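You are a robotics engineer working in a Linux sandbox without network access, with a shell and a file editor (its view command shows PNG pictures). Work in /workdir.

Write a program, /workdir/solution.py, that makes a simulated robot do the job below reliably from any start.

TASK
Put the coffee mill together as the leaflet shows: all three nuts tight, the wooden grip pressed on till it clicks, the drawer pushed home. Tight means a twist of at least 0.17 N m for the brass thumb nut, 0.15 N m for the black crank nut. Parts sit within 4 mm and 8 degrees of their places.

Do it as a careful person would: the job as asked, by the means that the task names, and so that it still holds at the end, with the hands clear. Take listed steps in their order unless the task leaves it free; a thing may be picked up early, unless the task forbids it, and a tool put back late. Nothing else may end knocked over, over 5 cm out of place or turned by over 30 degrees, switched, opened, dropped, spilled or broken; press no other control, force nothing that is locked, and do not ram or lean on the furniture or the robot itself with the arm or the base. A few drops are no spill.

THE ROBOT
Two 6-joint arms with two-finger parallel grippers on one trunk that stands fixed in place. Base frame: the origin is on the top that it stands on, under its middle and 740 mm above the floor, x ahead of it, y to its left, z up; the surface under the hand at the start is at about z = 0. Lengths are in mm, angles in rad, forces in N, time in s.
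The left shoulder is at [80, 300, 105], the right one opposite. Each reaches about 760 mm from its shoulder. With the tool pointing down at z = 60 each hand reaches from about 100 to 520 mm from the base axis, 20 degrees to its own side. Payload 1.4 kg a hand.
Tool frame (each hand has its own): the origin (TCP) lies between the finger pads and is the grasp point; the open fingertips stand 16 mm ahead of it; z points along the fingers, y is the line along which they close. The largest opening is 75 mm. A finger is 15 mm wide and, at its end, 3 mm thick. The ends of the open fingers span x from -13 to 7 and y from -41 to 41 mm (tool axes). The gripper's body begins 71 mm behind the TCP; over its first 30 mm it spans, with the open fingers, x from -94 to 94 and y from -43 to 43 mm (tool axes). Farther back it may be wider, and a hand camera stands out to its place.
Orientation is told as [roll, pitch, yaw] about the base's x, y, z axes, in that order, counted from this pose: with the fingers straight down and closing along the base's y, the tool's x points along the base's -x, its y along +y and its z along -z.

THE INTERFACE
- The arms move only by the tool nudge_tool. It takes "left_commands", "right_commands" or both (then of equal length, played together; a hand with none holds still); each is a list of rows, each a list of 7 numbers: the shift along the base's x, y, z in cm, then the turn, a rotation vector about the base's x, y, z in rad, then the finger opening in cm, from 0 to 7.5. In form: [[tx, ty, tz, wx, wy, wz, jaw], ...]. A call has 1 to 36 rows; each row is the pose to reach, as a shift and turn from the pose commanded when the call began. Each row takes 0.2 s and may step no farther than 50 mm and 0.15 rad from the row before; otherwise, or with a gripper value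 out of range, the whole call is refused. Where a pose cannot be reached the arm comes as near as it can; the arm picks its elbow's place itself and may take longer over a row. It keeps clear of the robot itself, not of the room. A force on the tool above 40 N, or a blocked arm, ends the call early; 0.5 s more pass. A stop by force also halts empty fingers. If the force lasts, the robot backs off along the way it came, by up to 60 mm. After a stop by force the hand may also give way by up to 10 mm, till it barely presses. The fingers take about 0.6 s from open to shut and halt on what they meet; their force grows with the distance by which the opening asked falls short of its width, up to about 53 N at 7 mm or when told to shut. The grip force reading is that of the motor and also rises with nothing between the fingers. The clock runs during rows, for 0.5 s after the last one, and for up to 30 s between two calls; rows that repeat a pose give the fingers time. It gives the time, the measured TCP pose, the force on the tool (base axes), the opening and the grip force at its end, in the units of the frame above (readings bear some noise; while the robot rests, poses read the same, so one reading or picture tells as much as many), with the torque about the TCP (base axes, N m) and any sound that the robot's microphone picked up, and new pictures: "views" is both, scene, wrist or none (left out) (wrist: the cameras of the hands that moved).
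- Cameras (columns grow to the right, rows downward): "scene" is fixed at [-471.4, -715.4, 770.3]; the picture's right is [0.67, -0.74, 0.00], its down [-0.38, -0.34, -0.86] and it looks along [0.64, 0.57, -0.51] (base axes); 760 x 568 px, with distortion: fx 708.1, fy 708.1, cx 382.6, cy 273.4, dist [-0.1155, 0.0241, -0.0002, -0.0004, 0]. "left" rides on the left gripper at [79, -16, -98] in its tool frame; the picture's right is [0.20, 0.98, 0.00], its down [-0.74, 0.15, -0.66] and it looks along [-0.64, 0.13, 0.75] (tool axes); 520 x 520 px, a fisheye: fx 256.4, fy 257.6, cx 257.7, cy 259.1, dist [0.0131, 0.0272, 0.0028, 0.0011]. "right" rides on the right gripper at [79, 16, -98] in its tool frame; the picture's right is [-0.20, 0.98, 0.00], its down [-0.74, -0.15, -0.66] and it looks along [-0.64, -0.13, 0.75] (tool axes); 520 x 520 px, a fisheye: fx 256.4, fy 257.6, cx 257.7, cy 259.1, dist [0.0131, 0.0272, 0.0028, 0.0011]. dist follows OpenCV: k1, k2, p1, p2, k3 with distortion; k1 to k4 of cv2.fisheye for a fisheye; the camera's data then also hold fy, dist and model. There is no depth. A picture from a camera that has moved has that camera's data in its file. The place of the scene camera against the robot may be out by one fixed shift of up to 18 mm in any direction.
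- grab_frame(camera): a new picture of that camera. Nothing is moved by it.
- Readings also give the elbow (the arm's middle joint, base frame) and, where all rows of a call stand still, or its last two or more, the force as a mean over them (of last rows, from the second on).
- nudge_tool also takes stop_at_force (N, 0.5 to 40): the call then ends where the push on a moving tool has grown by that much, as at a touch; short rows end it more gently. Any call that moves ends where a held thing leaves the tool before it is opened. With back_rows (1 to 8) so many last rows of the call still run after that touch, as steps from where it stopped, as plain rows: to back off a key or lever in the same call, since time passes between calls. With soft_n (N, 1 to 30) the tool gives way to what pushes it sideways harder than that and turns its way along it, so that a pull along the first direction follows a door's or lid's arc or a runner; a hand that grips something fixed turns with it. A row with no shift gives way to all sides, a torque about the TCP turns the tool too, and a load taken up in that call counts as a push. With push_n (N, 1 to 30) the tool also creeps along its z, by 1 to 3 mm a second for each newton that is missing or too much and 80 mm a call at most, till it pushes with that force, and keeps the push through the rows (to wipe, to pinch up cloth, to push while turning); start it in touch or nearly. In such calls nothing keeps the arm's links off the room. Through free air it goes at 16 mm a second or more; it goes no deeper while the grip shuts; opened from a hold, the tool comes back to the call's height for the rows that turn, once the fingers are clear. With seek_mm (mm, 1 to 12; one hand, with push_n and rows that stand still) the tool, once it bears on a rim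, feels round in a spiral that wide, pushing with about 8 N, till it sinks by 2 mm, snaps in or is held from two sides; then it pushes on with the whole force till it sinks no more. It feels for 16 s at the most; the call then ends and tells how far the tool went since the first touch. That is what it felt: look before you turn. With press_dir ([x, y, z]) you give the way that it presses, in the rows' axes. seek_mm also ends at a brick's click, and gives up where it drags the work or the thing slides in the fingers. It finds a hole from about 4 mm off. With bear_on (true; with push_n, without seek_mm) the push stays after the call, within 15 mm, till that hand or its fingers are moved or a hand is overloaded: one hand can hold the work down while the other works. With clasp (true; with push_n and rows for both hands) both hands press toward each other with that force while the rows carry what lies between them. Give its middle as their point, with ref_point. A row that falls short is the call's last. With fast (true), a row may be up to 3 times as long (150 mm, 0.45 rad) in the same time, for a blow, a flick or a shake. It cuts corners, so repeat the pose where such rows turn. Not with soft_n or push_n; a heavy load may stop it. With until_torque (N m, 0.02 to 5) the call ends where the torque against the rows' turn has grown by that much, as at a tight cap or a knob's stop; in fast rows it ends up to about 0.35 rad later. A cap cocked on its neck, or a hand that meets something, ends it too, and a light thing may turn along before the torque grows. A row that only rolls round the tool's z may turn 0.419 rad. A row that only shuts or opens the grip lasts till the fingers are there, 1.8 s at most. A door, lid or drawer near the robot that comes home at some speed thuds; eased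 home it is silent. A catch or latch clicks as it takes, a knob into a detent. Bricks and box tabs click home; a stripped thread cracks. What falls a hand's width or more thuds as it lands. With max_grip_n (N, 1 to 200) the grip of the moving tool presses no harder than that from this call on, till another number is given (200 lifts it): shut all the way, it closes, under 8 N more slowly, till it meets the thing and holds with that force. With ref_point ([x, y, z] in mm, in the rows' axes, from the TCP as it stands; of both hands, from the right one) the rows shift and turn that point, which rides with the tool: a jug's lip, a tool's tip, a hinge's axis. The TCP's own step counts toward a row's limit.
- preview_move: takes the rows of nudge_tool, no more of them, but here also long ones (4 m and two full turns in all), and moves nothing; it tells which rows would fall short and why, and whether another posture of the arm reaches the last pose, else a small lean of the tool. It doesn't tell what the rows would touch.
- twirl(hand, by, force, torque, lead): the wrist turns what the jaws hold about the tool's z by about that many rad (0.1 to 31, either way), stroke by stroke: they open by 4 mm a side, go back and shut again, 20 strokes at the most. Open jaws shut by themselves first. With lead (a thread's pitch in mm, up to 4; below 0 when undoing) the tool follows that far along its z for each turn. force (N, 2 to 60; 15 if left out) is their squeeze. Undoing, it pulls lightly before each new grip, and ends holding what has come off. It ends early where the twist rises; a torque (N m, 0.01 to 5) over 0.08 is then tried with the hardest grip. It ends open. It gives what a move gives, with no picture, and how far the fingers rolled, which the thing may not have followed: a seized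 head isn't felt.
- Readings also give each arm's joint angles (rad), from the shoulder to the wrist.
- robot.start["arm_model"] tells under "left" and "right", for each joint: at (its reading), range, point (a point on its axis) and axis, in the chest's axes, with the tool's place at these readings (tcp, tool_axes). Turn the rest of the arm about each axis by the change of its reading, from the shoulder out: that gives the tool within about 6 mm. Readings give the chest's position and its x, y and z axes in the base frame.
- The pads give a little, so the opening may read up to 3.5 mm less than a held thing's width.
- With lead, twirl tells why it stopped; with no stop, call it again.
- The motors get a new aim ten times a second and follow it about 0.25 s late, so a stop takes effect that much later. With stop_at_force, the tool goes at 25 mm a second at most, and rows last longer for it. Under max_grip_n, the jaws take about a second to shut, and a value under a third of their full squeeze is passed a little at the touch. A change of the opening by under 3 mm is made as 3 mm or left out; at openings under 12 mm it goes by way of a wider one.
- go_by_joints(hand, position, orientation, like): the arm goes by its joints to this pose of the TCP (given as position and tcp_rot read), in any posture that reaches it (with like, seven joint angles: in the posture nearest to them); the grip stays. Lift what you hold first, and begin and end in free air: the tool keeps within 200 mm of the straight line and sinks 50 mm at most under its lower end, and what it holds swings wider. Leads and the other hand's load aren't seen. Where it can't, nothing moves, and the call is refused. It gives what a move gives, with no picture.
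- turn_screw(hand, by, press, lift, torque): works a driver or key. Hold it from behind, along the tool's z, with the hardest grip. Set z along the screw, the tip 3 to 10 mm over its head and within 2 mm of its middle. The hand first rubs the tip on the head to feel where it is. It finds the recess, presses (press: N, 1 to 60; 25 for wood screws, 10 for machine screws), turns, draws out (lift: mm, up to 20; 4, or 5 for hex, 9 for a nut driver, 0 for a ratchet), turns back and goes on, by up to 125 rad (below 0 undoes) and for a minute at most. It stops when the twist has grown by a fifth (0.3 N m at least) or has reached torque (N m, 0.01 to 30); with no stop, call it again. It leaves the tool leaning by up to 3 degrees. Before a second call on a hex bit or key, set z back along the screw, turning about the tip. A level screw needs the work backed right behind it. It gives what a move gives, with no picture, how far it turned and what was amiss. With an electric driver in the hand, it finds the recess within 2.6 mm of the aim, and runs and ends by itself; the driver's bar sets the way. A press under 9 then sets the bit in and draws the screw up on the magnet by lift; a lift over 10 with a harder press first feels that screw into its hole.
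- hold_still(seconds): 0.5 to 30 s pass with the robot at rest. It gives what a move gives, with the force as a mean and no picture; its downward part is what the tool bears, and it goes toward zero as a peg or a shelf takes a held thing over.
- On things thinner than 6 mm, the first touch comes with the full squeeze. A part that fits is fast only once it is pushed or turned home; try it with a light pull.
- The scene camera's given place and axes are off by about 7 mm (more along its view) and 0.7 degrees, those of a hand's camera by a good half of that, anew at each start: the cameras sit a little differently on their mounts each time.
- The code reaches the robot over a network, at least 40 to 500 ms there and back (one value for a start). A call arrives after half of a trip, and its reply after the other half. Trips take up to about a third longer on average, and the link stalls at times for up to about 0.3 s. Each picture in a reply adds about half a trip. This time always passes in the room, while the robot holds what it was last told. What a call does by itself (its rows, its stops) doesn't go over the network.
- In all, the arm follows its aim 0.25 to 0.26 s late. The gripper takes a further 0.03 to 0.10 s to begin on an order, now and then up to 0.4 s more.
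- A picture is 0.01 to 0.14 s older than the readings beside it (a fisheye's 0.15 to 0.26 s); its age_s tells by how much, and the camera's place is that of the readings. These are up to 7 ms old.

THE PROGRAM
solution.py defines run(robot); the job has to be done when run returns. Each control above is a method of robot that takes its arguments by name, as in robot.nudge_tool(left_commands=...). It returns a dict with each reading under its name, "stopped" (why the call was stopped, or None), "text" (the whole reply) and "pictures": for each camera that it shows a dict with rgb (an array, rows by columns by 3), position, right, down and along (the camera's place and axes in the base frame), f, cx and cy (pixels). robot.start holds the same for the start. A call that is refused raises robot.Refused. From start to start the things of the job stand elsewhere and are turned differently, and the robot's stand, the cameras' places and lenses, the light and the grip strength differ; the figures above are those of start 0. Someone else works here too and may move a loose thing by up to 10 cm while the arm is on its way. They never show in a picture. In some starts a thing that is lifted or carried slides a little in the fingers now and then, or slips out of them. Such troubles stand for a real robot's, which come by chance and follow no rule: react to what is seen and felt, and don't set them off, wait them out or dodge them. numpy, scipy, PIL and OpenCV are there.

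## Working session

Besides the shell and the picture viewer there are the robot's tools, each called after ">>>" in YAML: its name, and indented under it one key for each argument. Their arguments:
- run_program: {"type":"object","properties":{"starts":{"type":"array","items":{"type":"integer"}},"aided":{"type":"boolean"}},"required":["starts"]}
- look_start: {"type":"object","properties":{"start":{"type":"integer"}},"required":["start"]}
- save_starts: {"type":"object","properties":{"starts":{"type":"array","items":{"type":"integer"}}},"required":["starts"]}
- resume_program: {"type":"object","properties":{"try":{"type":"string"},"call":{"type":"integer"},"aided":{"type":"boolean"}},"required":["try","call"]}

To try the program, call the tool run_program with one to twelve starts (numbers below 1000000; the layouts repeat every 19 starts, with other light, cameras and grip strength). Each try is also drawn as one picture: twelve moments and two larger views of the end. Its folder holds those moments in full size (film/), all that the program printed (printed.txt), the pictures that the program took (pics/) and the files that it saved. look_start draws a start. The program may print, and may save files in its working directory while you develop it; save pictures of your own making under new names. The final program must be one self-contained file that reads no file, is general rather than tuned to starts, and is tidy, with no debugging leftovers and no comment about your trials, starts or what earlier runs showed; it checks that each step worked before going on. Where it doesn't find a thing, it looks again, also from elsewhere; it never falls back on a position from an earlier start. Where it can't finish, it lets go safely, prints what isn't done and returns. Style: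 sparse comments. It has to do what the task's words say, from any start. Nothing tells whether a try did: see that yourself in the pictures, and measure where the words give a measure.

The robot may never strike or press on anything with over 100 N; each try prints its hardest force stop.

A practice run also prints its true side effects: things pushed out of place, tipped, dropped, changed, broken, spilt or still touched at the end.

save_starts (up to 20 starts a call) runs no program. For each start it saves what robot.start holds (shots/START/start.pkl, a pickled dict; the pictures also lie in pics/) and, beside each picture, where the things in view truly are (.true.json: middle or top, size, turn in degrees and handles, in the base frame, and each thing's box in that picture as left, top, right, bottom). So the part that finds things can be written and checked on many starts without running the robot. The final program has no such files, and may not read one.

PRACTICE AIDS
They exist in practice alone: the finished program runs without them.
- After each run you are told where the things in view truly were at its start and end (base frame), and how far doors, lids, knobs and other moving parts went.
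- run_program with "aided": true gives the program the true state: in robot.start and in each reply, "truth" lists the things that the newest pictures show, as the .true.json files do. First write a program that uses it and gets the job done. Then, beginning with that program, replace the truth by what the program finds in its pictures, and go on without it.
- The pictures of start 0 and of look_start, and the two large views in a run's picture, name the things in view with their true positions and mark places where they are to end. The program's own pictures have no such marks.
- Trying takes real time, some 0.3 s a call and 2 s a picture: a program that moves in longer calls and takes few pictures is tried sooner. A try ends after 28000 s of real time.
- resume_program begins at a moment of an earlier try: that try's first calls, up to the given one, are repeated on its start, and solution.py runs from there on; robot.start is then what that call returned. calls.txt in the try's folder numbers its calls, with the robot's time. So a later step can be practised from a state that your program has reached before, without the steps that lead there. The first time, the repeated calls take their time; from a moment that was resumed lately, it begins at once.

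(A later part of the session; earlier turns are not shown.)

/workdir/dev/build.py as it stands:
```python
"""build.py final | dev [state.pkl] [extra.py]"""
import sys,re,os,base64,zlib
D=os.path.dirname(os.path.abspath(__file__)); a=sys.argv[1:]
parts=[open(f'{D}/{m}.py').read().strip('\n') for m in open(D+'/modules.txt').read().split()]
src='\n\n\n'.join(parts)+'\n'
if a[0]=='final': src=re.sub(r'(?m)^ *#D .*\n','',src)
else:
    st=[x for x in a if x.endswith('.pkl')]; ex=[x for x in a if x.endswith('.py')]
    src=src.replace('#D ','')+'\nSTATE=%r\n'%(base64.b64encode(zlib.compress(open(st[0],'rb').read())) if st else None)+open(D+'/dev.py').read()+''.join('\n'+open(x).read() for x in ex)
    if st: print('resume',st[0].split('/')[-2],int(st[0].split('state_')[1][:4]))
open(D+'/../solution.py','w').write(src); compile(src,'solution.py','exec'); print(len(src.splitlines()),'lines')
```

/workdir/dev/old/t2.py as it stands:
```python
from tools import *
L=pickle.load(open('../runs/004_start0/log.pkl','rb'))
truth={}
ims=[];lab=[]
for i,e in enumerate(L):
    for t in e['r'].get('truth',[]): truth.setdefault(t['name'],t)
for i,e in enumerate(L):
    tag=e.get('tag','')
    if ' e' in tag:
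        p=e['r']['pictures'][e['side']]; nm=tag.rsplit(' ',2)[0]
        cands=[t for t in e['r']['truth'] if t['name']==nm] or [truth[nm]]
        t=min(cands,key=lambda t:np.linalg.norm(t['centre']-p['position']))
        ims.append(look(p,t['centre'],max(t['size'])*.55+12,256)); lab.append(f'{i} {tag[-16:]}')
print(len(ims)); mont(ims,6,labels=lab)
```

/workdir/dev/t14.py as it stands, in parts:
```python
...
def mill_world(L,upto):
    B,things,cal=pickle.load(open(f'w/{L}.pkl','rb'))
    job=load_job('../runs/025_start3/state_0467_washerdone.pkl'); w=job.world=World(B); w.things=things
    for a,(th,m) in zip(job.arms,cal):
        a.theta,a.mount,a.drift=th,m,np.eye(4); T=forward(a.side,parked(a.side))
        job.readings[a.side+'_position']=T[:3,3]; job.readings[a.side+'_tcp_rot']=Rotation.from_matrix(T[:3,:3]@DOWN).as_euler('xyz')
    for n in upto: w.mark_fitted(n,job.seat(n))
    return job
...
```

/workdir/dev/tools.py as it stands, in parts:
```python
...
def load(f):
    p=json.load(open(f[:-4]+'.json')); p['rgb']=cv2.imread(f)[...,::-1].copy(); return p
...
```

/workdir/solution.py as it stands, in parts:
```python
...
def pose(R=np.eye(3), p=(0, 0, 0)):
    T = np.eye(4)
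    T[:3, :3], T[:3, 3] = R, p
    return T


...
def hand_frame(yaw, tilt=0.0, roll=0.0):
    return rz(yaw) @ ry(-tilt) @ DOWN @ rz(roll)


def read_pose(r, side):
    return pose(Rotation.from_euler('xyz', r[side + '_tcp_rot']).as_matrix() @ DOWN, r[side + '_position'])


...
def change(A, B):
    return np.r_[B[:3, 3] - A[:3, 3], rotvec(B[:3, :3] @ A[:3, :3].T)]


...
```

```bash
cd /workdir/dev; cat x4.py; cat ../runs/033*/log.txt | cut -c1-220 | head -60; grep -n "robot's body" ../runs/032*/trace.txt | cut -c1-600
```

```text
def _run(robot):
    import re
    T0 = read_pose(robot.start, 'left')
    def row(T, jaw=0):
        x = change(T0, T); return [*map(float, x[:3] / 10), *map(float, x[3:]), jaw]
    out = open('probe.txt', 'w')
    for y in (170, 140, 110, 80, 50, 20, 0, -60, -120):
        line = []
        for x in range(-60, 161, 20):
            yaw = np.arctan2(y - 300, x - 60)
            R = hand_frame(yaw, 0.0 if y > 0 else 0.3)
            mid = pose(hand_frame(-0.8, 0.2), (250, 100, 170))
            rows = [row(mid), row(pose(R, (max(x, 150), y, 150))), row(pose(R, (x, y, 150))), row(pose(R, (x, y, 18)))]
            r = robot.preview_move(left_commands=rows)
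            print(x, y, r['text'].replace('\n', ' | '), file=out, flush=True)
[0] Traceback (most recent call last):
  File "solution.py", line 2473, in run
    try: _run(robot); print(_calls[0], 'calls;', _troubles); checkpoint(_job[0], 'end')
                                                                        ~~~~^^^
IndexError: list index out of range

109:799 nudge_tool left (21, [6.51, -0.36, 0.37, -0.0, -0.03, -0.01, 0.0]) {'views': 'none', 'stop_at_force': 16} [119.7, 65.1, 49.7] [-6.2, -2.6, 3.5] [0.33, 0.18, 0.85] 0.0 None {'left hand out of reach, approached as far as the arm can': "row 9 (row 9: the arm would meet the robot's body; short by 4.0 mm and 0.0 rad)"}
110:800 nudge_tool left (4, [-0.98, 0.71, -0.13, 0.05, -0.03, -0.02, 0.0]) {'views': 'wrist'} [120.0, 65.1, 49.7] [-5.1, -3.5, 3.0] [0.35, 0.19, 0.66] 0.0 None {'left hand out of reach, approached as far as the arm can': "row 1 (row 1: the arm would meet the robot's body; short by 4.0 mm and 0.017 rad)"}
117:807 nudge_tool left (16, [4.88, -0.6, 0.39, -0.03, -0.05, 0.02, 0.0]) {'views': 'none', 'stop_at_force': 16} [116.5, 74.0, 47.5] [-10.7, 2.0, 32.3] [3.78, 2.12, 1.08] 0.0 None {'left hand out of reach, approached as far as the arm can': "row 2 (row 2: the arm would meet the robot's body; short by 4.0 mm and 0.0 rad)"}
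118:808 nudge_tool left (4, [-1.03, -0.24, 0.14, -0.03, -0.03, 0.05, 0.0]) {'views': 'wrist'} [111.7, 67.3, 54.0] [-3.0, -2.3, 15.6] [1.92, 1.03, 0.49] 0.0 stopped in row 4 (left hand): the force on the tool passed its limit at 45 N (the readings are from after the stop) (hand on the robot's body); the commanded pose is now the measured one {'stops so far': '1, the hardest at 45 N', 'stopped in row 4 (left hand)': "the force on the tool passed its limit at 45 N (the readings are from after the stop) (hand on the robot's body); the commanded pose is now the measured one"}
125:815 nudge_tool left (20, [6.39, -0.54, 0.24, -0.03, -0.03, 0.02, 0.0]) {'views': 'none', 'stop_at_force': 16} [102.0, 68.3, 49.5] [1.2, 1.0, -2.0] [-0.06, -0.03, 0.12] 0.0 stopped in row 3 (left hand): the force on the tool changed by as much as was asked (hand on the robot's body); the commanded pose now lies on the row's line, as far along as the tool got {'stops so far': '1, the hardest at 45 N', 'stopped in row 3 (left hand)': "the force on the tool changed by as much as was asked (hand on the robot's body); the commanded pose now lies on the row's line, as far along as the tool got"}
127:817 nudge_tool left (24, [7.85, -0.58, 0.59, -0.02, -0.05, 0.0, 0.0]) {'views': 'none', 'stop_at_force': 16} [110.2, 73.5, 49.1] [-5.7, -3.4, 2.7] [0.26, 0.08, 0.67] 0.0 None {'left hand out of reach, approached as far as the arm can': "row 7 (row 7: the arm would meet the robot's body; short by 4.0 mm and 0.0 rad)", 'stops so far': '1, the hardest at 45 N'}
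129:819 nudge_tool left (20, [7.37, -0.28, 0.63, -0.01, -0.06, 0.02, 0.0]) {'views': 'none', 'stop_at_force': 16} [103.8, 71.3, 48.9] [-2.0, 0.6, 1.4] [0.31, 0.23, 0.51] 0.0 None {'left hand out of reach, approached as far as the arm can': "row 1 (row 1: the arm would meet the robot's body; short by 10.0 mm and 0.052 rad)", 'stops so far': '1, the hardest at 45 N'}
131:821 nudge_tool left (22, [8.3, -0.34, 0.89, -0.02, -0.08, 0.04, 0.0]) {'views': 'none', 'stop_at_force': 16} [99.2, 75.4, 48.4] [-4.4, -2.4, 1.8] [0.26, 0.15, 0.57] 0.0 None {'left hand out of reach, approached as far as the arm can': "row 1 (row 1: the arm would meet the robot's body; short by 11.0 mm and 0.052 rad)", 'stops so far': '1, the hardest at 45 N'}
139:829 nudge_tool left (22, [7.02, -0.34, 0.33, -0.01, -0.02, -0.01, 0.0]) {'views': 'none', 'stop_at_force': 16} [129.7, 61.5, 52.1] [-3.7, -2.0, 2.7] [0.14, 0.05, 0.5] 0.0 None {'left hand out of reach, approached as far as the arm can': "row 12 (row 12: the arm would meet the robot's body; short by 3.0 mm and 0.0 rad)", 'stops so far': '1, the hardest at 45 N'}
140:830 nudge_tool left (4, [-0.97, 0.89, -0.31, 0.06, -0.01, -0.03, 0.0]) {'views': 'wrist'} [129.6, 61.2, 52.1] [-3.3, -4.0, 1.8] [0.21, 0.09, 0.51] 0.0 None {'left hand out of reach, approached as far as the arm can': "row 1 (row 1: the arm would meet the robot's body; short by 5.0 mm and 0.017 rad)", 'stops so far': '1, the hardest at 45 N'}
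147:837 nudge_tool left (14, [4.27, -0.45, 0.07, -0.02, -0.03, 0.01, 0.0]) {'views': 'none', 'stop_at_force': 16} [120.6, 66.9, 54.9] [-3.5, -0.6, 17.5] [2.23, 1.32, 0.56] 0.0 stopped in row 3 (left hand): the force on the tool changed by as much as was asked (hand on the robot's body); the commanded pose now lies on the row's line, as far along as the tool got {'left hand out of reach, approached as far as the arm can': "row 2 (row 2: the arm would meet the robot's body; short by 6.0 mm and 0.017 rad)", 'stops so far': '1, the hardest at 45 N', 'stopped in row 3 (left hand)': "the force on th
149:839 nudge_tool left (16, [5.52, 0.18, -0.49, -0.01, 0.01, 0.06, 0.0]) {'views': 'none', 'stop_at_force': 16} [122.8, 71.3, 53.4] [-9.1, -3.3, 31.6] [3.77, 2.33, 1.15] 0.0 None {'left hand out of reach, approached as far as the arm can': "row 4 (row 4: the arm would meet the robot's body; short by 4.0 mm and 0.0 rad)", 'stops so far': '1, the hardest at 45 N'}
150:840 nudge_tool left (4, [-1.2, 0.4, -1.2, 0.01, 0.04, 0.0, 0.0]) {'views': 'wrist'} [119.4, 66.4, 57.3] [-3.8, -1.6, 17.3] [2.19, 1.36, 0.57] 0.0 stopped in row 3 (left hand): the force on the tool passed its limit at 49 N (the readings are from after the stop) (hand on the robot's body); the commanded pose is now the measured one {'stops so far': '2, the hardest at 49 N', 'stopped in row 3 (left hand)': "the force on the tool passed its limit at 49 N (the readings are from after the stop) (hand on the robot's body); the commanded pose is now the measured one"}
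157:847 nudge_tool left (15, [4.53, 0.2, 0.26, 0.03, -0.05, -0.01, 0.0]) {'views': 'none', 'stop_at_force': 16} [127.1, 60.1, 51.9] [-4.4, -1.7, 2.5] [0.26, 0.15, 0.54] 0.0 None {'left hand out of reach, approached as far as the arm can': "row 3 (row 3: the arm would meet the robot's body; short by 4.0 mm and 0.0 rad)", 'stops so far': '2, the hardest at 49 N'}
158:848 nudge_tool left (4, [-0.97, 1.07, -0.28, 0.06, -0.03, -0.01, 0.0]) {'views': 'wrist'} [127.1, 60.1, 51.9] [-4.2, -0.7, 0.0] [0.14, 0.03, 0.53] 0.0 None {'left hand out of reach, approached as far as the arm can': "row 1 (row 1: the arm would meet the robot's body; short by 5.0 mm and 0.017 rad)", 'stops so far': '2, the hardest at 49 N'}
160:850 nudge_tool left (6, [-0.02, 0.07, 3.6, 0.0, -0.0, 0.0, 1.4]) {'views': 'none', 'stop_at_force': 20} [126.7, 59.5, 52.6] [-1.7, -3.6, 1.3] [0.16, 0.1, 0.41] 13.9 None {'left hand out of reach, approached as far as the arm can': "row 1 (row 1: the arm would meet the robot's body; short by 6.0 mm and 0.0 rad)", 'stops so far': '2, the hardest at 49 N'}
```

View /workdir/start0/pics/000_scene.png

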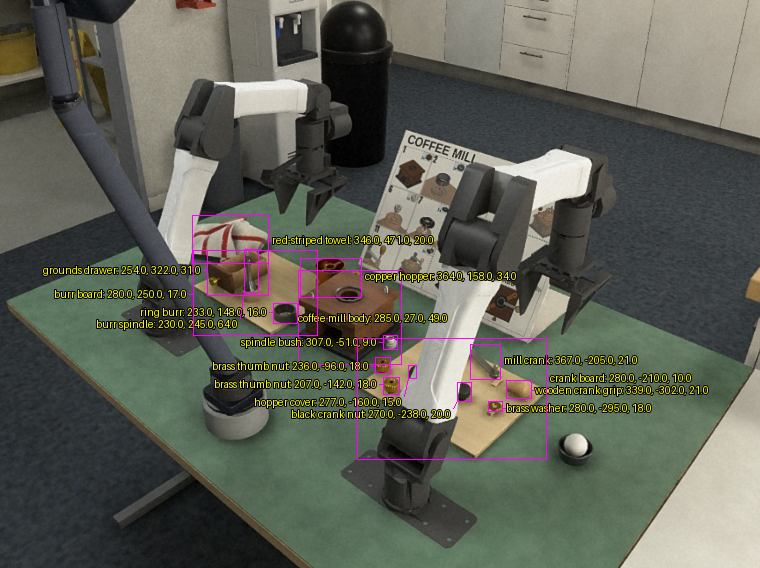

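```bash
cd /workdir/dev; cat > x4.py <<'E'
def run(robot):
    import re
    T0 = read_pose(robot.start, 'right')
    def row(T, jaw=0):
        x = change(T0, T); return [*map(float, x[:3] / 10), *map(float, x[3:]), jaw]
    out = open('probe.txt', 'w')
    pts = [(x, 205) for x in range(70, 135, 6)] + [(85, y) for y in range(165, 250, 6)] + [(x, 230) for x in range(88, 135, 6)] + [(60, y) for y in range(170, 230, 8)]
    for x, y in pts:
        R = hand_frame(np.arctan2(y + 300, x - 60) + 0.35, 0.45)
        mid = pose(hand_frame(0.9, 0.3), (280, 0, 150))
        rows = [row(mid), row(pose(R, (170, 150, 120))), row(pose(R, (x, y, 110))), row(pose(R, (x, y, 16)))]
        r = robot.preview_move(right_commands=rows)
        print(x, y, r['text'].replace('\n', ' | '), file=out, flush=True)
E
python build.py dev x4.py; tail -5 ../solution.py; grep -h -A8 '"coffee mill body"' ../shots/12/*scene*.true.json ../shots/12/pics/*scene*.true.json 2>/dev/null | head -20
```

```text
2493 lines
        R = hand_frame(np.arctan2(y + 300, x - 60) + 0.35, 0.45)
        mid = pose(hand_frame(0.9, 0.3), (280, 0, 150))
        rows = [row(mid), row(pose(R, (170, 150, 120))), row(pose(R, (x, y, 110))), row(pose(R, (x, y, 16)))]
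        r = robot.preview_move(right_commands=rows)
        print(x, y, r['text'].replace('\n', ' | '), file=out, flush=True)
{"time_s": 0.0, "things": [{"name": "coffee mill body", "centre": [273.0, 174.0, 49.0], "size": [135.0, 135.0, 97.0], "yaw": -96.0, "tilt": 0, "foot_top_z": [0.0, 97.0], "box": [280, 226, 384, 337]}, {"name": "ring burr", "centre": [263.0, 319.0, 16.0], "size": [44.0, 44.0, 16.0], "yaw": 77.0, "tilt": 0, "foot_top_z": [8.0, 24.0], "box": [235, 277, 254, 308]}, {"name": "burr spindle", "centre": [230.0, 395.0, 64.0], "size": [27.0, 27.0, 111.0], "yaw": -90.0, "tilt": 0, "foot_top_z": [8.0, 119.0]}, {"name": "copper hopper", "centre": [402.0, 308.0, 31.0], "size": [155.0, 61.0, 52.0], "yaw": -87.0, "tilt": 9, "foot_top_z": [-1.0, 62.0], "box": [214, 177, 302, 228]}, {"name": "spindle bush", "centre": [207.0, 39.0, 17.0], "size": [24.0, 24.0, 17.0], "yaw": 81.0, "tilt": 0, "foot_top_z": [8.0, 25.0], "box": [417, 321, 434, 339]}, {"name": "hopper cover", "centre": [277.0, -10.0, 15.0], "size": [61.0, 61.0, 13.0], "yaw": -90.0, "tilt": 0, "foot_top_z": [8.0, 21.0], "box": [437, 266, 478, 306]}, {"name": "mill crank", "centre": [391.0, -78.0, 18.0], "size": [104.0, 20.0, 29.0], "yaw": -17.0, "tilt": 8, "foot_top_z": [-4.0, 40.0], "box": [485, 185, 512, 249]}, {"name": "brass washer", "centre": [280.0, -145.0, 18.0], "size": [22.0, 21.0, 3.0], "yaw": -90.0, "tilt": 0, "foot_top_z": [16.0, 19.0], "box": [540, 276, 554, 290]}, {"name": "grounds drawer", "centre": [253.0, 472.0, 31.0], "size": [76.0, 123.0, 46.0], "yaw": -90.0, "tilt": 0, "foot_top_z": [8.0, 54.0], "box": [102, 253, 158, 337]}, {"name": "brass thumb nut", "centre": [259.0, -107.0, 18.0], "size": [25.0, 25.0, 19.0], "yaw": -169.0, "tilt": 0, "foot_top_z": [8.0, 27.0], "box": [514, 287, 533,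 305]}, {"name": "brass thumb nut", "centre": [354.0, -17.0, 18.0], "size": [25.0, 25.0, 19.0], "yaw": 91.0, "tilt": 0, "foot_top_z": [8.0, 27.0], "box": [453, 227, 470, 244]}, {"name": "black crank nut", "centre": [215.0, -95.0, 20.0], "size": [28.0, 28.0, 24.0], "yaw": -90.0, "tilt": 0, "foot_top_z": [8.0, 32.0], "box": [507, 315, 528, 335]}, {"name": "wooden crank grip", "centre": [215.0, -150.0, 26.0], "size": [29.0, 29.0, 36.0], "yaw": -90.0, "tilt": 0, "foot_top_z": [8.0, 44.0], "box": [546, 314, 566, 333]}, {"name": "table football ball", "centre": [361.0, -262.0, 22.0], "size": [34.0, 34.0, 34.0], "yaw": 104.0, "tilt": 0, "foot_top_z": [5.0, 39.0], "box": [608, 221, 630, 243]}, {"name": "small ball dish", "centre": [361.0, -262.0, 10.0], "size": [52.0, 52.0, 20.0], "yaw": -76.0, "tilt": 0, "foot_top_z": [0.0, 20.0], "box": [601, 217, 636, 251]}, {"name": "burr board", "centre": [280.0, 400.0, 17.0], "size": [240.0, 200.0, 33.0], "yaw": -90.0, "tilt": 0, "foot_top_z": [0.0, 33.0], "box": [104, 221, 270, 349]}]}
```

>>> run_program:
  starts: [12]
  aided: true

```text
start 12: the program ran to its end; ended at 4 s after 42 calls; force stops 0; side effects: none; picture: runs/034_start12/film.png
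truly, at the start (base frame, mm): coffee mill body middle [273.0, 174.0, 49.0], turned -96.0 degrees; ring burr middle [263.0, 319.0, 16.0], turned 77.0 degrees; burr spindle middle [230.0, 395.0, 64.0], turned -90.0 degrees; copper hopper middle [402.0, 308.0, 31.0], turned -87.0 degrees; spindle bush middle [207.0, 39.0, 17.0], turned 81.0 degrees; hopper cover middle [277.0, -10.0, 15.0], turned -90.0 degrees; mill crank middle [391.0, -78.0, 18.0], turned -17.0 degrees; brass washer middle [280.0, -145.0, 18.0], turned -90.0 degrees; grounds drawer middle [253.0, 472.0, 31.0], turned -90.0 degrees; brass thumb nut middle [259.0, -107.0, 18.0], turned -169.0 degrees; brass thumb nut middle [354.0, -17.0, 18.0], turned 91.0 degrees; black crank nut middle [215.0, -95.0, 20.0], turned -90.0 degrees; wooden crank grip middle [215.0, -150.0, 26.0], turned -90.0 degrees; table football ball middle [361.0, -262.0, 22.0], turned 104.0 degrees; small ball dish middle [361.0, -262.0, 10.0], turned -76.0 degrees; burr board middle [280.0, 400.0, 17.0], turned -90.0 degrees
truly, at the end (base frame, mm): coffee mill body middle [273.0, 174.0, 49.0], turned -96.0 degrees; ring burr middle [263.0, 319.0, 16.0], turned 77.0 degrees; burr spindle middle [230.0, 395.0, 64.0], turned -90.0 degrees; copper hopper middle [402.0, 308.0, 31.0], turned -87.0 degrees; spindle bush middle [207.0, 39.0, 17.0], turned 81.0 degrees; hopper cover middle [277.0, -10.0, 15.0], turned -90.0 degrees; mill crank middle [391.0, -78.0, 18.0], turned -17.0 degrees; brass washer middle [280.0, -145.0, 18.0], turned -90.0 degrees; grounds drawer middle [253.0, 472.0, 31.0], turned -90.0 degrees; brass thumb nut middle [259.0, -107.0, 18.0], turned -169.0 degrees; brass thumb nut middle [354.0, -17.0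, 18.0], turned 91.0 degrees; black crank nut middle [215.0, -95.0, 20.0], turned -90.0 degrees; wooden crank grip middle [215.0, -150.0, 26.0], turned -90.0 degrees; table football ball middle [361.0, -262.0, 22.0], turned 104.0 degrees; small ball dish middle [361.0, -262.0, 10.0], turned -76.0 degrees; burr board middle [280.0, 400.0, 17.0], turned -90.0 degrees
```

```bash
cd /workdir/dev; cut -c1-210 ../runs/034*/probe.txt; ./py -c "
from t14 import *
import json
for L in range(19):
    j=mill_world(L,[]); t=[t for t in json.load(open(glob.glob(f'../shots/{L}/**/*scene*.true.json',recursive=True)[0]))['things'] if 'body' in t['name']]
    print(L,t and t[0]['centre'][:2]-j.world.things['body'][:2,3],[a.theta[6:9].round() for a in j.arms])
"; cat calib.py
```

```text
70 205 right hand would fall short: row 3, 4 (row 3: the arm would meet the other arm; short by 36.0 mm and 0.0 rad; no clear posture reaches the last pose from here)
76 205 right hand would fall short: row 3, 4 (row 3: the arm would meet the other arm; short by 33.0 mm and 0.0 rad; no clear posture reaches the last pose from here)
82 205 right hand would fall short: row 3, 4 (row 3: the arm would meet the other arm; short by 29.0 mm and 0.0 rad; no clear posture reaches the last pose from here)
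88 205 right hand would fall short: row 3, 4 (row 3: the arm would meet the other arm; short by 25.0 mm and 0.0 rad; no clear posture reaches the last pose from here)
94 205 right hand would fall short: row 3, 4 (row 3: the arm would meet the other arm; short by 21.0 mm and 0.0 rad; no clear posture reaches the last pose from here)
100 205 right hand would fall short: row 3, 4 (row 3: the arm would meet the other arm; short by 19.0 mm and 0.0 rad; no clear posture reaches the last pose from here)
106 205 right hand would fall short: row 3, 4 (row 3: the arm would meet the other arm; short by 22.0 mm and 0.0 rad; no clear posture reaches the last pose from here)
112 205 right hand would fall short: row 3, 4 (row 3: the arm would meet the other arm; short by 23.0 mm and 0.0 rad; no clear posture reaches the last pose from here)
118 205 right hand would fall short: row 3, 4 (row 3: the arm would meet the other arm; short by 22.0 mm and 0.0 rad; no clear posture reaches the last pose from here)
124 205 right hand would fall short: row 3, 4 (row 3: the arm would meet the other arm; short by 23.0 mm and 0.0 rad; no clear posture reaches the last pose from here)
130 205 right hand would fall short: row 3, 4 (row 3: the arm would meet the other arm; short by 20.0 mm and 0.0 rad; no clear posture reaches the last pose from here)
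85 165 every row is in reach
85 171 every row is in reach
85 177 right hand would fall short: row 4 (row 4: the arm would meet the robot's body; short by 10.0 mm and 0.0 rad; no clear posture reaches the last pose from here; it does with the tool turned by [0.07, -0.2
85 183 right hand would fall short: row 4 (row 4: the arm would meet the robot's body; short by 40.0 mm and 0.0 rad; no clear posture reaches the last pose from here; it does with the tool turned by [0.122, 0.2
85 189 right hand would fall short: row 3, 4 (row 3: the arm would meet the other arm; short by 6.0 mm and 0.0 rad; no clear posture reaches the last pose from here; it does with the tool turned by [0.262, 0.41
85 195 right hand would fall short: row 3, 4 (row 3: the arm would meet the other arm; short by 15.0 mm and 0.0 rad; no clear posture reaches the last pose from here)
85 201 right hand would fall short: row 3, 4 (row 3: the arm would meet the other arm; short by 22.0 mm and 0.0 rad; no clear posture reaches the last pose from here)
85 207 right hand would fall short: row 3, 4 (row 3: the arm would meet the other arm; short by 28.0 mm and 0.0 rad; no clear posture reaches the last pose from here)
85 213 right hand would fall short: row 3, 4 (row 3: the arm would meet the other arm; short by 35.0 mm and 0.0 rad; no clear posture reaches the last pose from here)
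85 219 right hand would fall short: row 3, 4 (row 3: the arm would meet the other arm; short by 45.0 mm and 0.0 rad; no clear posture reaches the last pose from here)
85 225 right hand would fall short: row 3, 4 (row 3: the arm would meet the other arm; short by 55.0 mm and 0.0 rad; no clear posture reaches the last pose from here)
85 231 right hand would fall short: row 3, 4 (row 3: the arm would meet the other arm; short by 62.0 mm and 0.0 rad; no clear posture reaches the last pose from here)
85 237 right hand would fall short: row 3, 4 (row 3: the arm would meet the other arm; short by 69.0 mm and 0.0 rad; no clear posture reaches the last pose from here)
85 243 right hand would fall short: row 3, 4 (row 3: the arm would meet the other arm; short by 76.0 mm and 0.0 rad; no clear posture reaches the last pose from here)
85 249 right hand would fall short: row 3, 4 (row 3: the arm would meet the other arm; short by 83.0 mm and 0.0 rad; no clear posture reaches the last pose from here)
88 230 right hand would fall short: row 3, 4 (row 3: the arm would meet the other arm; short by 61.0 mm and 0.0 rad; no clear posture reaches the last pose from here)
94 230 right hand would fall short: row 3, 4 (row 3: the arm would meet the other arm; short by 59.0 mm and 0.0 rad; no clear posture reaches the last pose from here)
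100 230 right hand would fall short: row 3, 4 (row 3: the arm would meet the other arm; short by 57.0 mm and 0.0 rad; no clear posture reaches the last pose from here)
106 230 right hand would fall short: row 3, 4 (row 3: the arm would meet the other arm; short by 56.0 mm and 0.0 rad; no clear posture reaches the last pose from here)
112 230 right hand would fall short: row 3, 4 (row 3: the arm would meet the other arm; short by 53.0 mm and 0.0 rad; no clear posture reaches the last pose from here)
118 230 right hand would fall short: row 3, 4 (row 3: the arm would meet the other arm; short by 53.0 mm and 0.0 rad; no clear posture reaches the last pose from here)
124 230 right hand would fall short: row 3, 4 (row 3: the arm would meet the other arm; short by 51.0 mm and 0.0 rad; no clear posture reaches the last pose from here)
130 230 right hand would fall short: row 3, 4 (row 3: the arm would meet the other arm; short by 49.0 mm and 0.0 rad; no clear posture reaches the last pose from here)
60 170 right hand would fall short: row 4 (row 4: the arm would meet the robot's body; short by 41.0 mm and 0.0 rad; no clear posture reaches the last pose from here; it does with the tool turned by [0.244, 0.0
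60 178 right hand would fall short: row 4 (row 4: the arm would meet the robot's body; short by 54.0 mm and 0.0 rad; no clear posture reaches the last pose from here; it does with the tool turned by [0.454, -0.
60 186 right hand would fall short: row 4 (row 4: the arm would meet the other arm; short by 65.0 mm and 0.0 rad; no clear posture reaches the last pose from here)
60 194 right hand would fall short: row 3, 4 (row 3: the arm would meet the other arm; short by 27.0 mm and 0.0 rad; no clear posture reaches the last pose from here)
60 202 right hand would fall short: row 3, 4 (row 3: the arm would meet the other arm; short by 40.0 mm and 0.0 rad; no clear posture reaches the last pose from here)
60 210 right hand would fall short: row 3, 4 (row 3: the arm would meet the other arm; short by 50.0 mm and 0.0 rad; no clear posture reaches the last pose from here)
60 218 right hand would fall short: row 3, 4 (row 3: the arm would meet the other arm; short by 57.0 mm and 0.0 rad; no clear posture reaches the last pose from here)
60 226 right hand would fall short: row 3, 4 (row 3: the arm would meet the other arm; short by 65.0 mm and 0.0 rad; no clear posture reaches the last pose from here)
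0 [ 8.36 -0.63] [array([-3.,  0., -5.]), array([ 3., -0., -3.])]
1 [ 1.77 -0.67] [array([-4.,  1., -1.]), array([ 2., -1., -2.])]
2 [ 3.56 -0.88] [array([-4.,  0.,  0.]), array([ 3., -0., -4.])]
3 [ 2.99 -4.07] [array([-7., -1., -3.]), array([ 6.,  1., -5.])]
4 [ 5.81 -2.8 ] [array([-12.,   2.,   2.]), array([10., -2., -5.])]
5 [-6.6  -1.77] [array([ 3.,  2., -1.]), array([-6., -2.,  1.])]
6 [2.03 1.69] [array([-2.,  2., -1.]), array([-0., -2., -4.])]
7 [-1.58  0.92] [array([-8.,  1.,  3.]), array([ 7., -1., -2.])]
8 [-9.52 -0.19] [array([-0.,  2.,  0.]), array([-4., -2.,  0.])]
9 [ 1.45 -1.6 ] [array([-0., -3., -0.]), array([-1.,  3., -3.])]
10 [-0.98  1.24] [array([-16.,   3.,   0.]), array([12., -3., -2.])]
11 [ 2.61 -2.19] [array([ 3., -5., -2.]), array([-5.,  5., -1.])]
12 [ 7.85 -3.38] [array([13., -2., -0.]), array([-12.,   2.,  -3.])]
13 [-3.9  -2.66] [array([ 4., -2.,  1.]), array([-8.,  2.,  1.])]
14 [ 2.62 -2.55] [array([-2., -0., -3.]), array([ 1.,  0., -6.])]
15 [-1.89  4.07] [array([ 0.,  1., -1.]), array([-3., -1., -2.])]
16 [-8.21 -0.08] [array([ 2.,  0., -2.]), array([-5., -0.,  0.])]
17 [ 7.76 -1.4 ] [array([ 5.,  0., -5.]), array([-6., -0., -4.])]
18 [ 2.96 -1.04] [array([-2., -2., -0.]), array([ 0.,  3., -6.])]
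def fit_mount(arm, views):
    """Finds the camera's place on the hand from the outlines of the fingers."""
    mirror = np.diag([1.0, -1, 1, 1])
    fingers = [M @ pose(p=(0, view.gap / 2, 0)) for view in views for M in (np.eye(4), mirror)]
    found = fit([(view, FINGER) for view in views for _ in range(2)], lambda x: [inv(moved(arm.mount, x)) @ U for U in fingers],
                [3, 2, 3, 0.007, 0.007, 0.007], reaches=(14, 10, 7, 5, 3, 2, 2))
    arm.mount = moved(arm.mount, found.x)
    return found


def is_table(view):
    red, blue, _ = view.colour.transpose(2, 0, 1)
    return view.valid & (np.abs(red) < 0.11) & (np.abs(blue) < 0.12)


def is_board(view):
    red, blue, light = view.colour.transpose(2, 0, 1)
    return view.valid & (np.abs(red - 0.34) < 0.09) & (np.abs(blue + 0.1) < 0.11) & (light > -0.25)


def flat(x, y, yaw, z=0.0):
    return pose(rz(yaw), (x, y, z))


def rough_boards(views):
    """The two boards' places (x, y, yaw) by colour alone."""
    cell = 5.0
    grid = np.stack(np.meshgrid(np.arange(-40, 620, cell), np.arange(-600, 700, cell), [BOARD], indexing='ij'), -1)[:, :, 0]
    votes, count = np.zeros((2, *grid.shape[:2]), np.float32)
    for view in views:
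        uv = view.pixels(grid)
        weight = view.sees(uv) * (300 / np.linalg.norm(grid - view.C[:3, 3], axis=2)) ** 3
        wood, table = (sample(mask.astype(np.float32), uv) for mask in (is_board(view), is_table(view)))
        votes += weight * (wood - table)
        count += weight
    votes /= count + 0.3
    around = np.stack(np.meshgrid(*[np.arange(-32, 33) * cell] * 2, indexing='ij'), -1)
    boards = []
    for _ in range(2):
        best = []
        for yaw in np.arange(-np.pi, 0, 0.06):
            inside = (np.abs(around @ rz(yaw)[:2, :2]) < [120, 100]).all(-1).astype(np.float32)
            score = cv2.filter2D(votes, -1, inside / inside.sum(), borderType=cv2.BORDER_CONSTANT)
            best.append((score.max(), *grid.reshape(-1, 3)[score.argmax(), :2], yaw))
        score, *place = max(best)
        if score < 0.15:
            raise Trouble('the two boards were not found')
        votes[(np.abs(apply(inv(flat(*place)), grid)[..., :2]) < [130, 110]).all(-1)] = -1
        boards.append(place)
    return np.array(boards)


def cameras(views, arms, x):
    n = len(CALIBRATION_SPREAD)
    theta = {arm: x[k * n:(k + 1) * n] for k, arm in enumerate(arms)}
    return [real_pose(view.arm.side, view.q, theta[view.arm]) @ view.arm.mount for view in views]


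def adopt(views, arms, x):
    for arm, theta in zip(arms, np.split(x[:len(arms) * len(CALIBRATION_SPREAD)], len(arms))):
        arm.theta = theta
    for view, C in zip(views, cameras(views, arms, x)):
        view.C = C


def rough_calibration(views, arms):
    """Brings the borders between wood and table, as all views see them, onto two rectangles."""
    boards, rays, square = rough_boards(views), [], np.ones((5, 5), np.uint8)
    for view in views:
        wood, table = (cv2.morphologyEx(m.astype(np.uint8), cv2.MORPH_OPEN, square) for m in (is_board(view), is_table(view)))
        uv = np.argwhere(cv2.dilate(wood, square) & cv2.dilate(table, square))[::12, ::-1]
        rays.append(view.lens.rays(uv[np.linalg.norm(view.on_plane(uv, 4) - view.C[:3, 3], axis=1) < 520]))

    def misses(x):
        rims = [flat(*place) for place in boards + x[-6:].reshape(2, 3)]
        found = []
        for C, ray in zip(cameras(views, arms, x), rays):
            d = ray @ C[:3, :3].T
            far = (5 - C[2, 3]) / d[:, 2]
            off = np.array([(np.abs(apply(inv(T), C[:3, 3] + d * far[:, None])[:, :2]) - [120, 100]).max(1) for T in rims])
            found.append(off.min(0) * 300 / far)
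        return np.concatenate(found)

    spread_ = np.r_[np.tile(CALIBRATION_SPREAD, len(arms)), [30, 30, 0.15] * 2]
    x = np.zeros(len(spread_))
    for width in np.geomspace(30, 3, 12):
        r = misses(x)
        J = np.array([misses(x + 1e-4 * e) - r for e in np.diag(spread_)]).T / 1e-4
        w = 0.05 / (width ** 2 * (1 + (r / width) ** 2) ** 2)
        x -= spread_ * np.linalg.solve(J.T @ (J * w[:, None]) + np.eye(len(x)), J.T @ (w * r) + x / spread_)
    adopt(views, arms, x)
    return [flat(*place) for place in boards + x[-6:].reshape(2, 3)]


def calibrate(views, arms, marks, reaches):
    """Edge fit of both arms' errors and of the landmarks, given as (shape, pose); returns their new poses."""
    def places(x):
        return [moved(T, (dx, dy, 0, 0, 0, yaw)) for (_, T), (dx, dy, yaw) in zip(marks, x[-3 * len(marks):].reshape(-1, 3))]

    def poses(x):
        Ts = places(x)
        return [Ci @ T for Ci in map(inv, cameras(views, arms, x)) for T in Ts]

    prior = np.r_[np.tile(CALIBRATION_SPREAD, len(arms)), [15, 15, 0.1] * len(marks)]
    start = np.r_[np.concatenate([arm.theta for arm in arms]), [0] * 3 * len(marks)]
    found = fit([(view, shape) for view in views for shape, _ in marks], poses, prior * 0.4, start, reaches)
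    adopt(views, arms, found.x)
    return places(found.x), found
```

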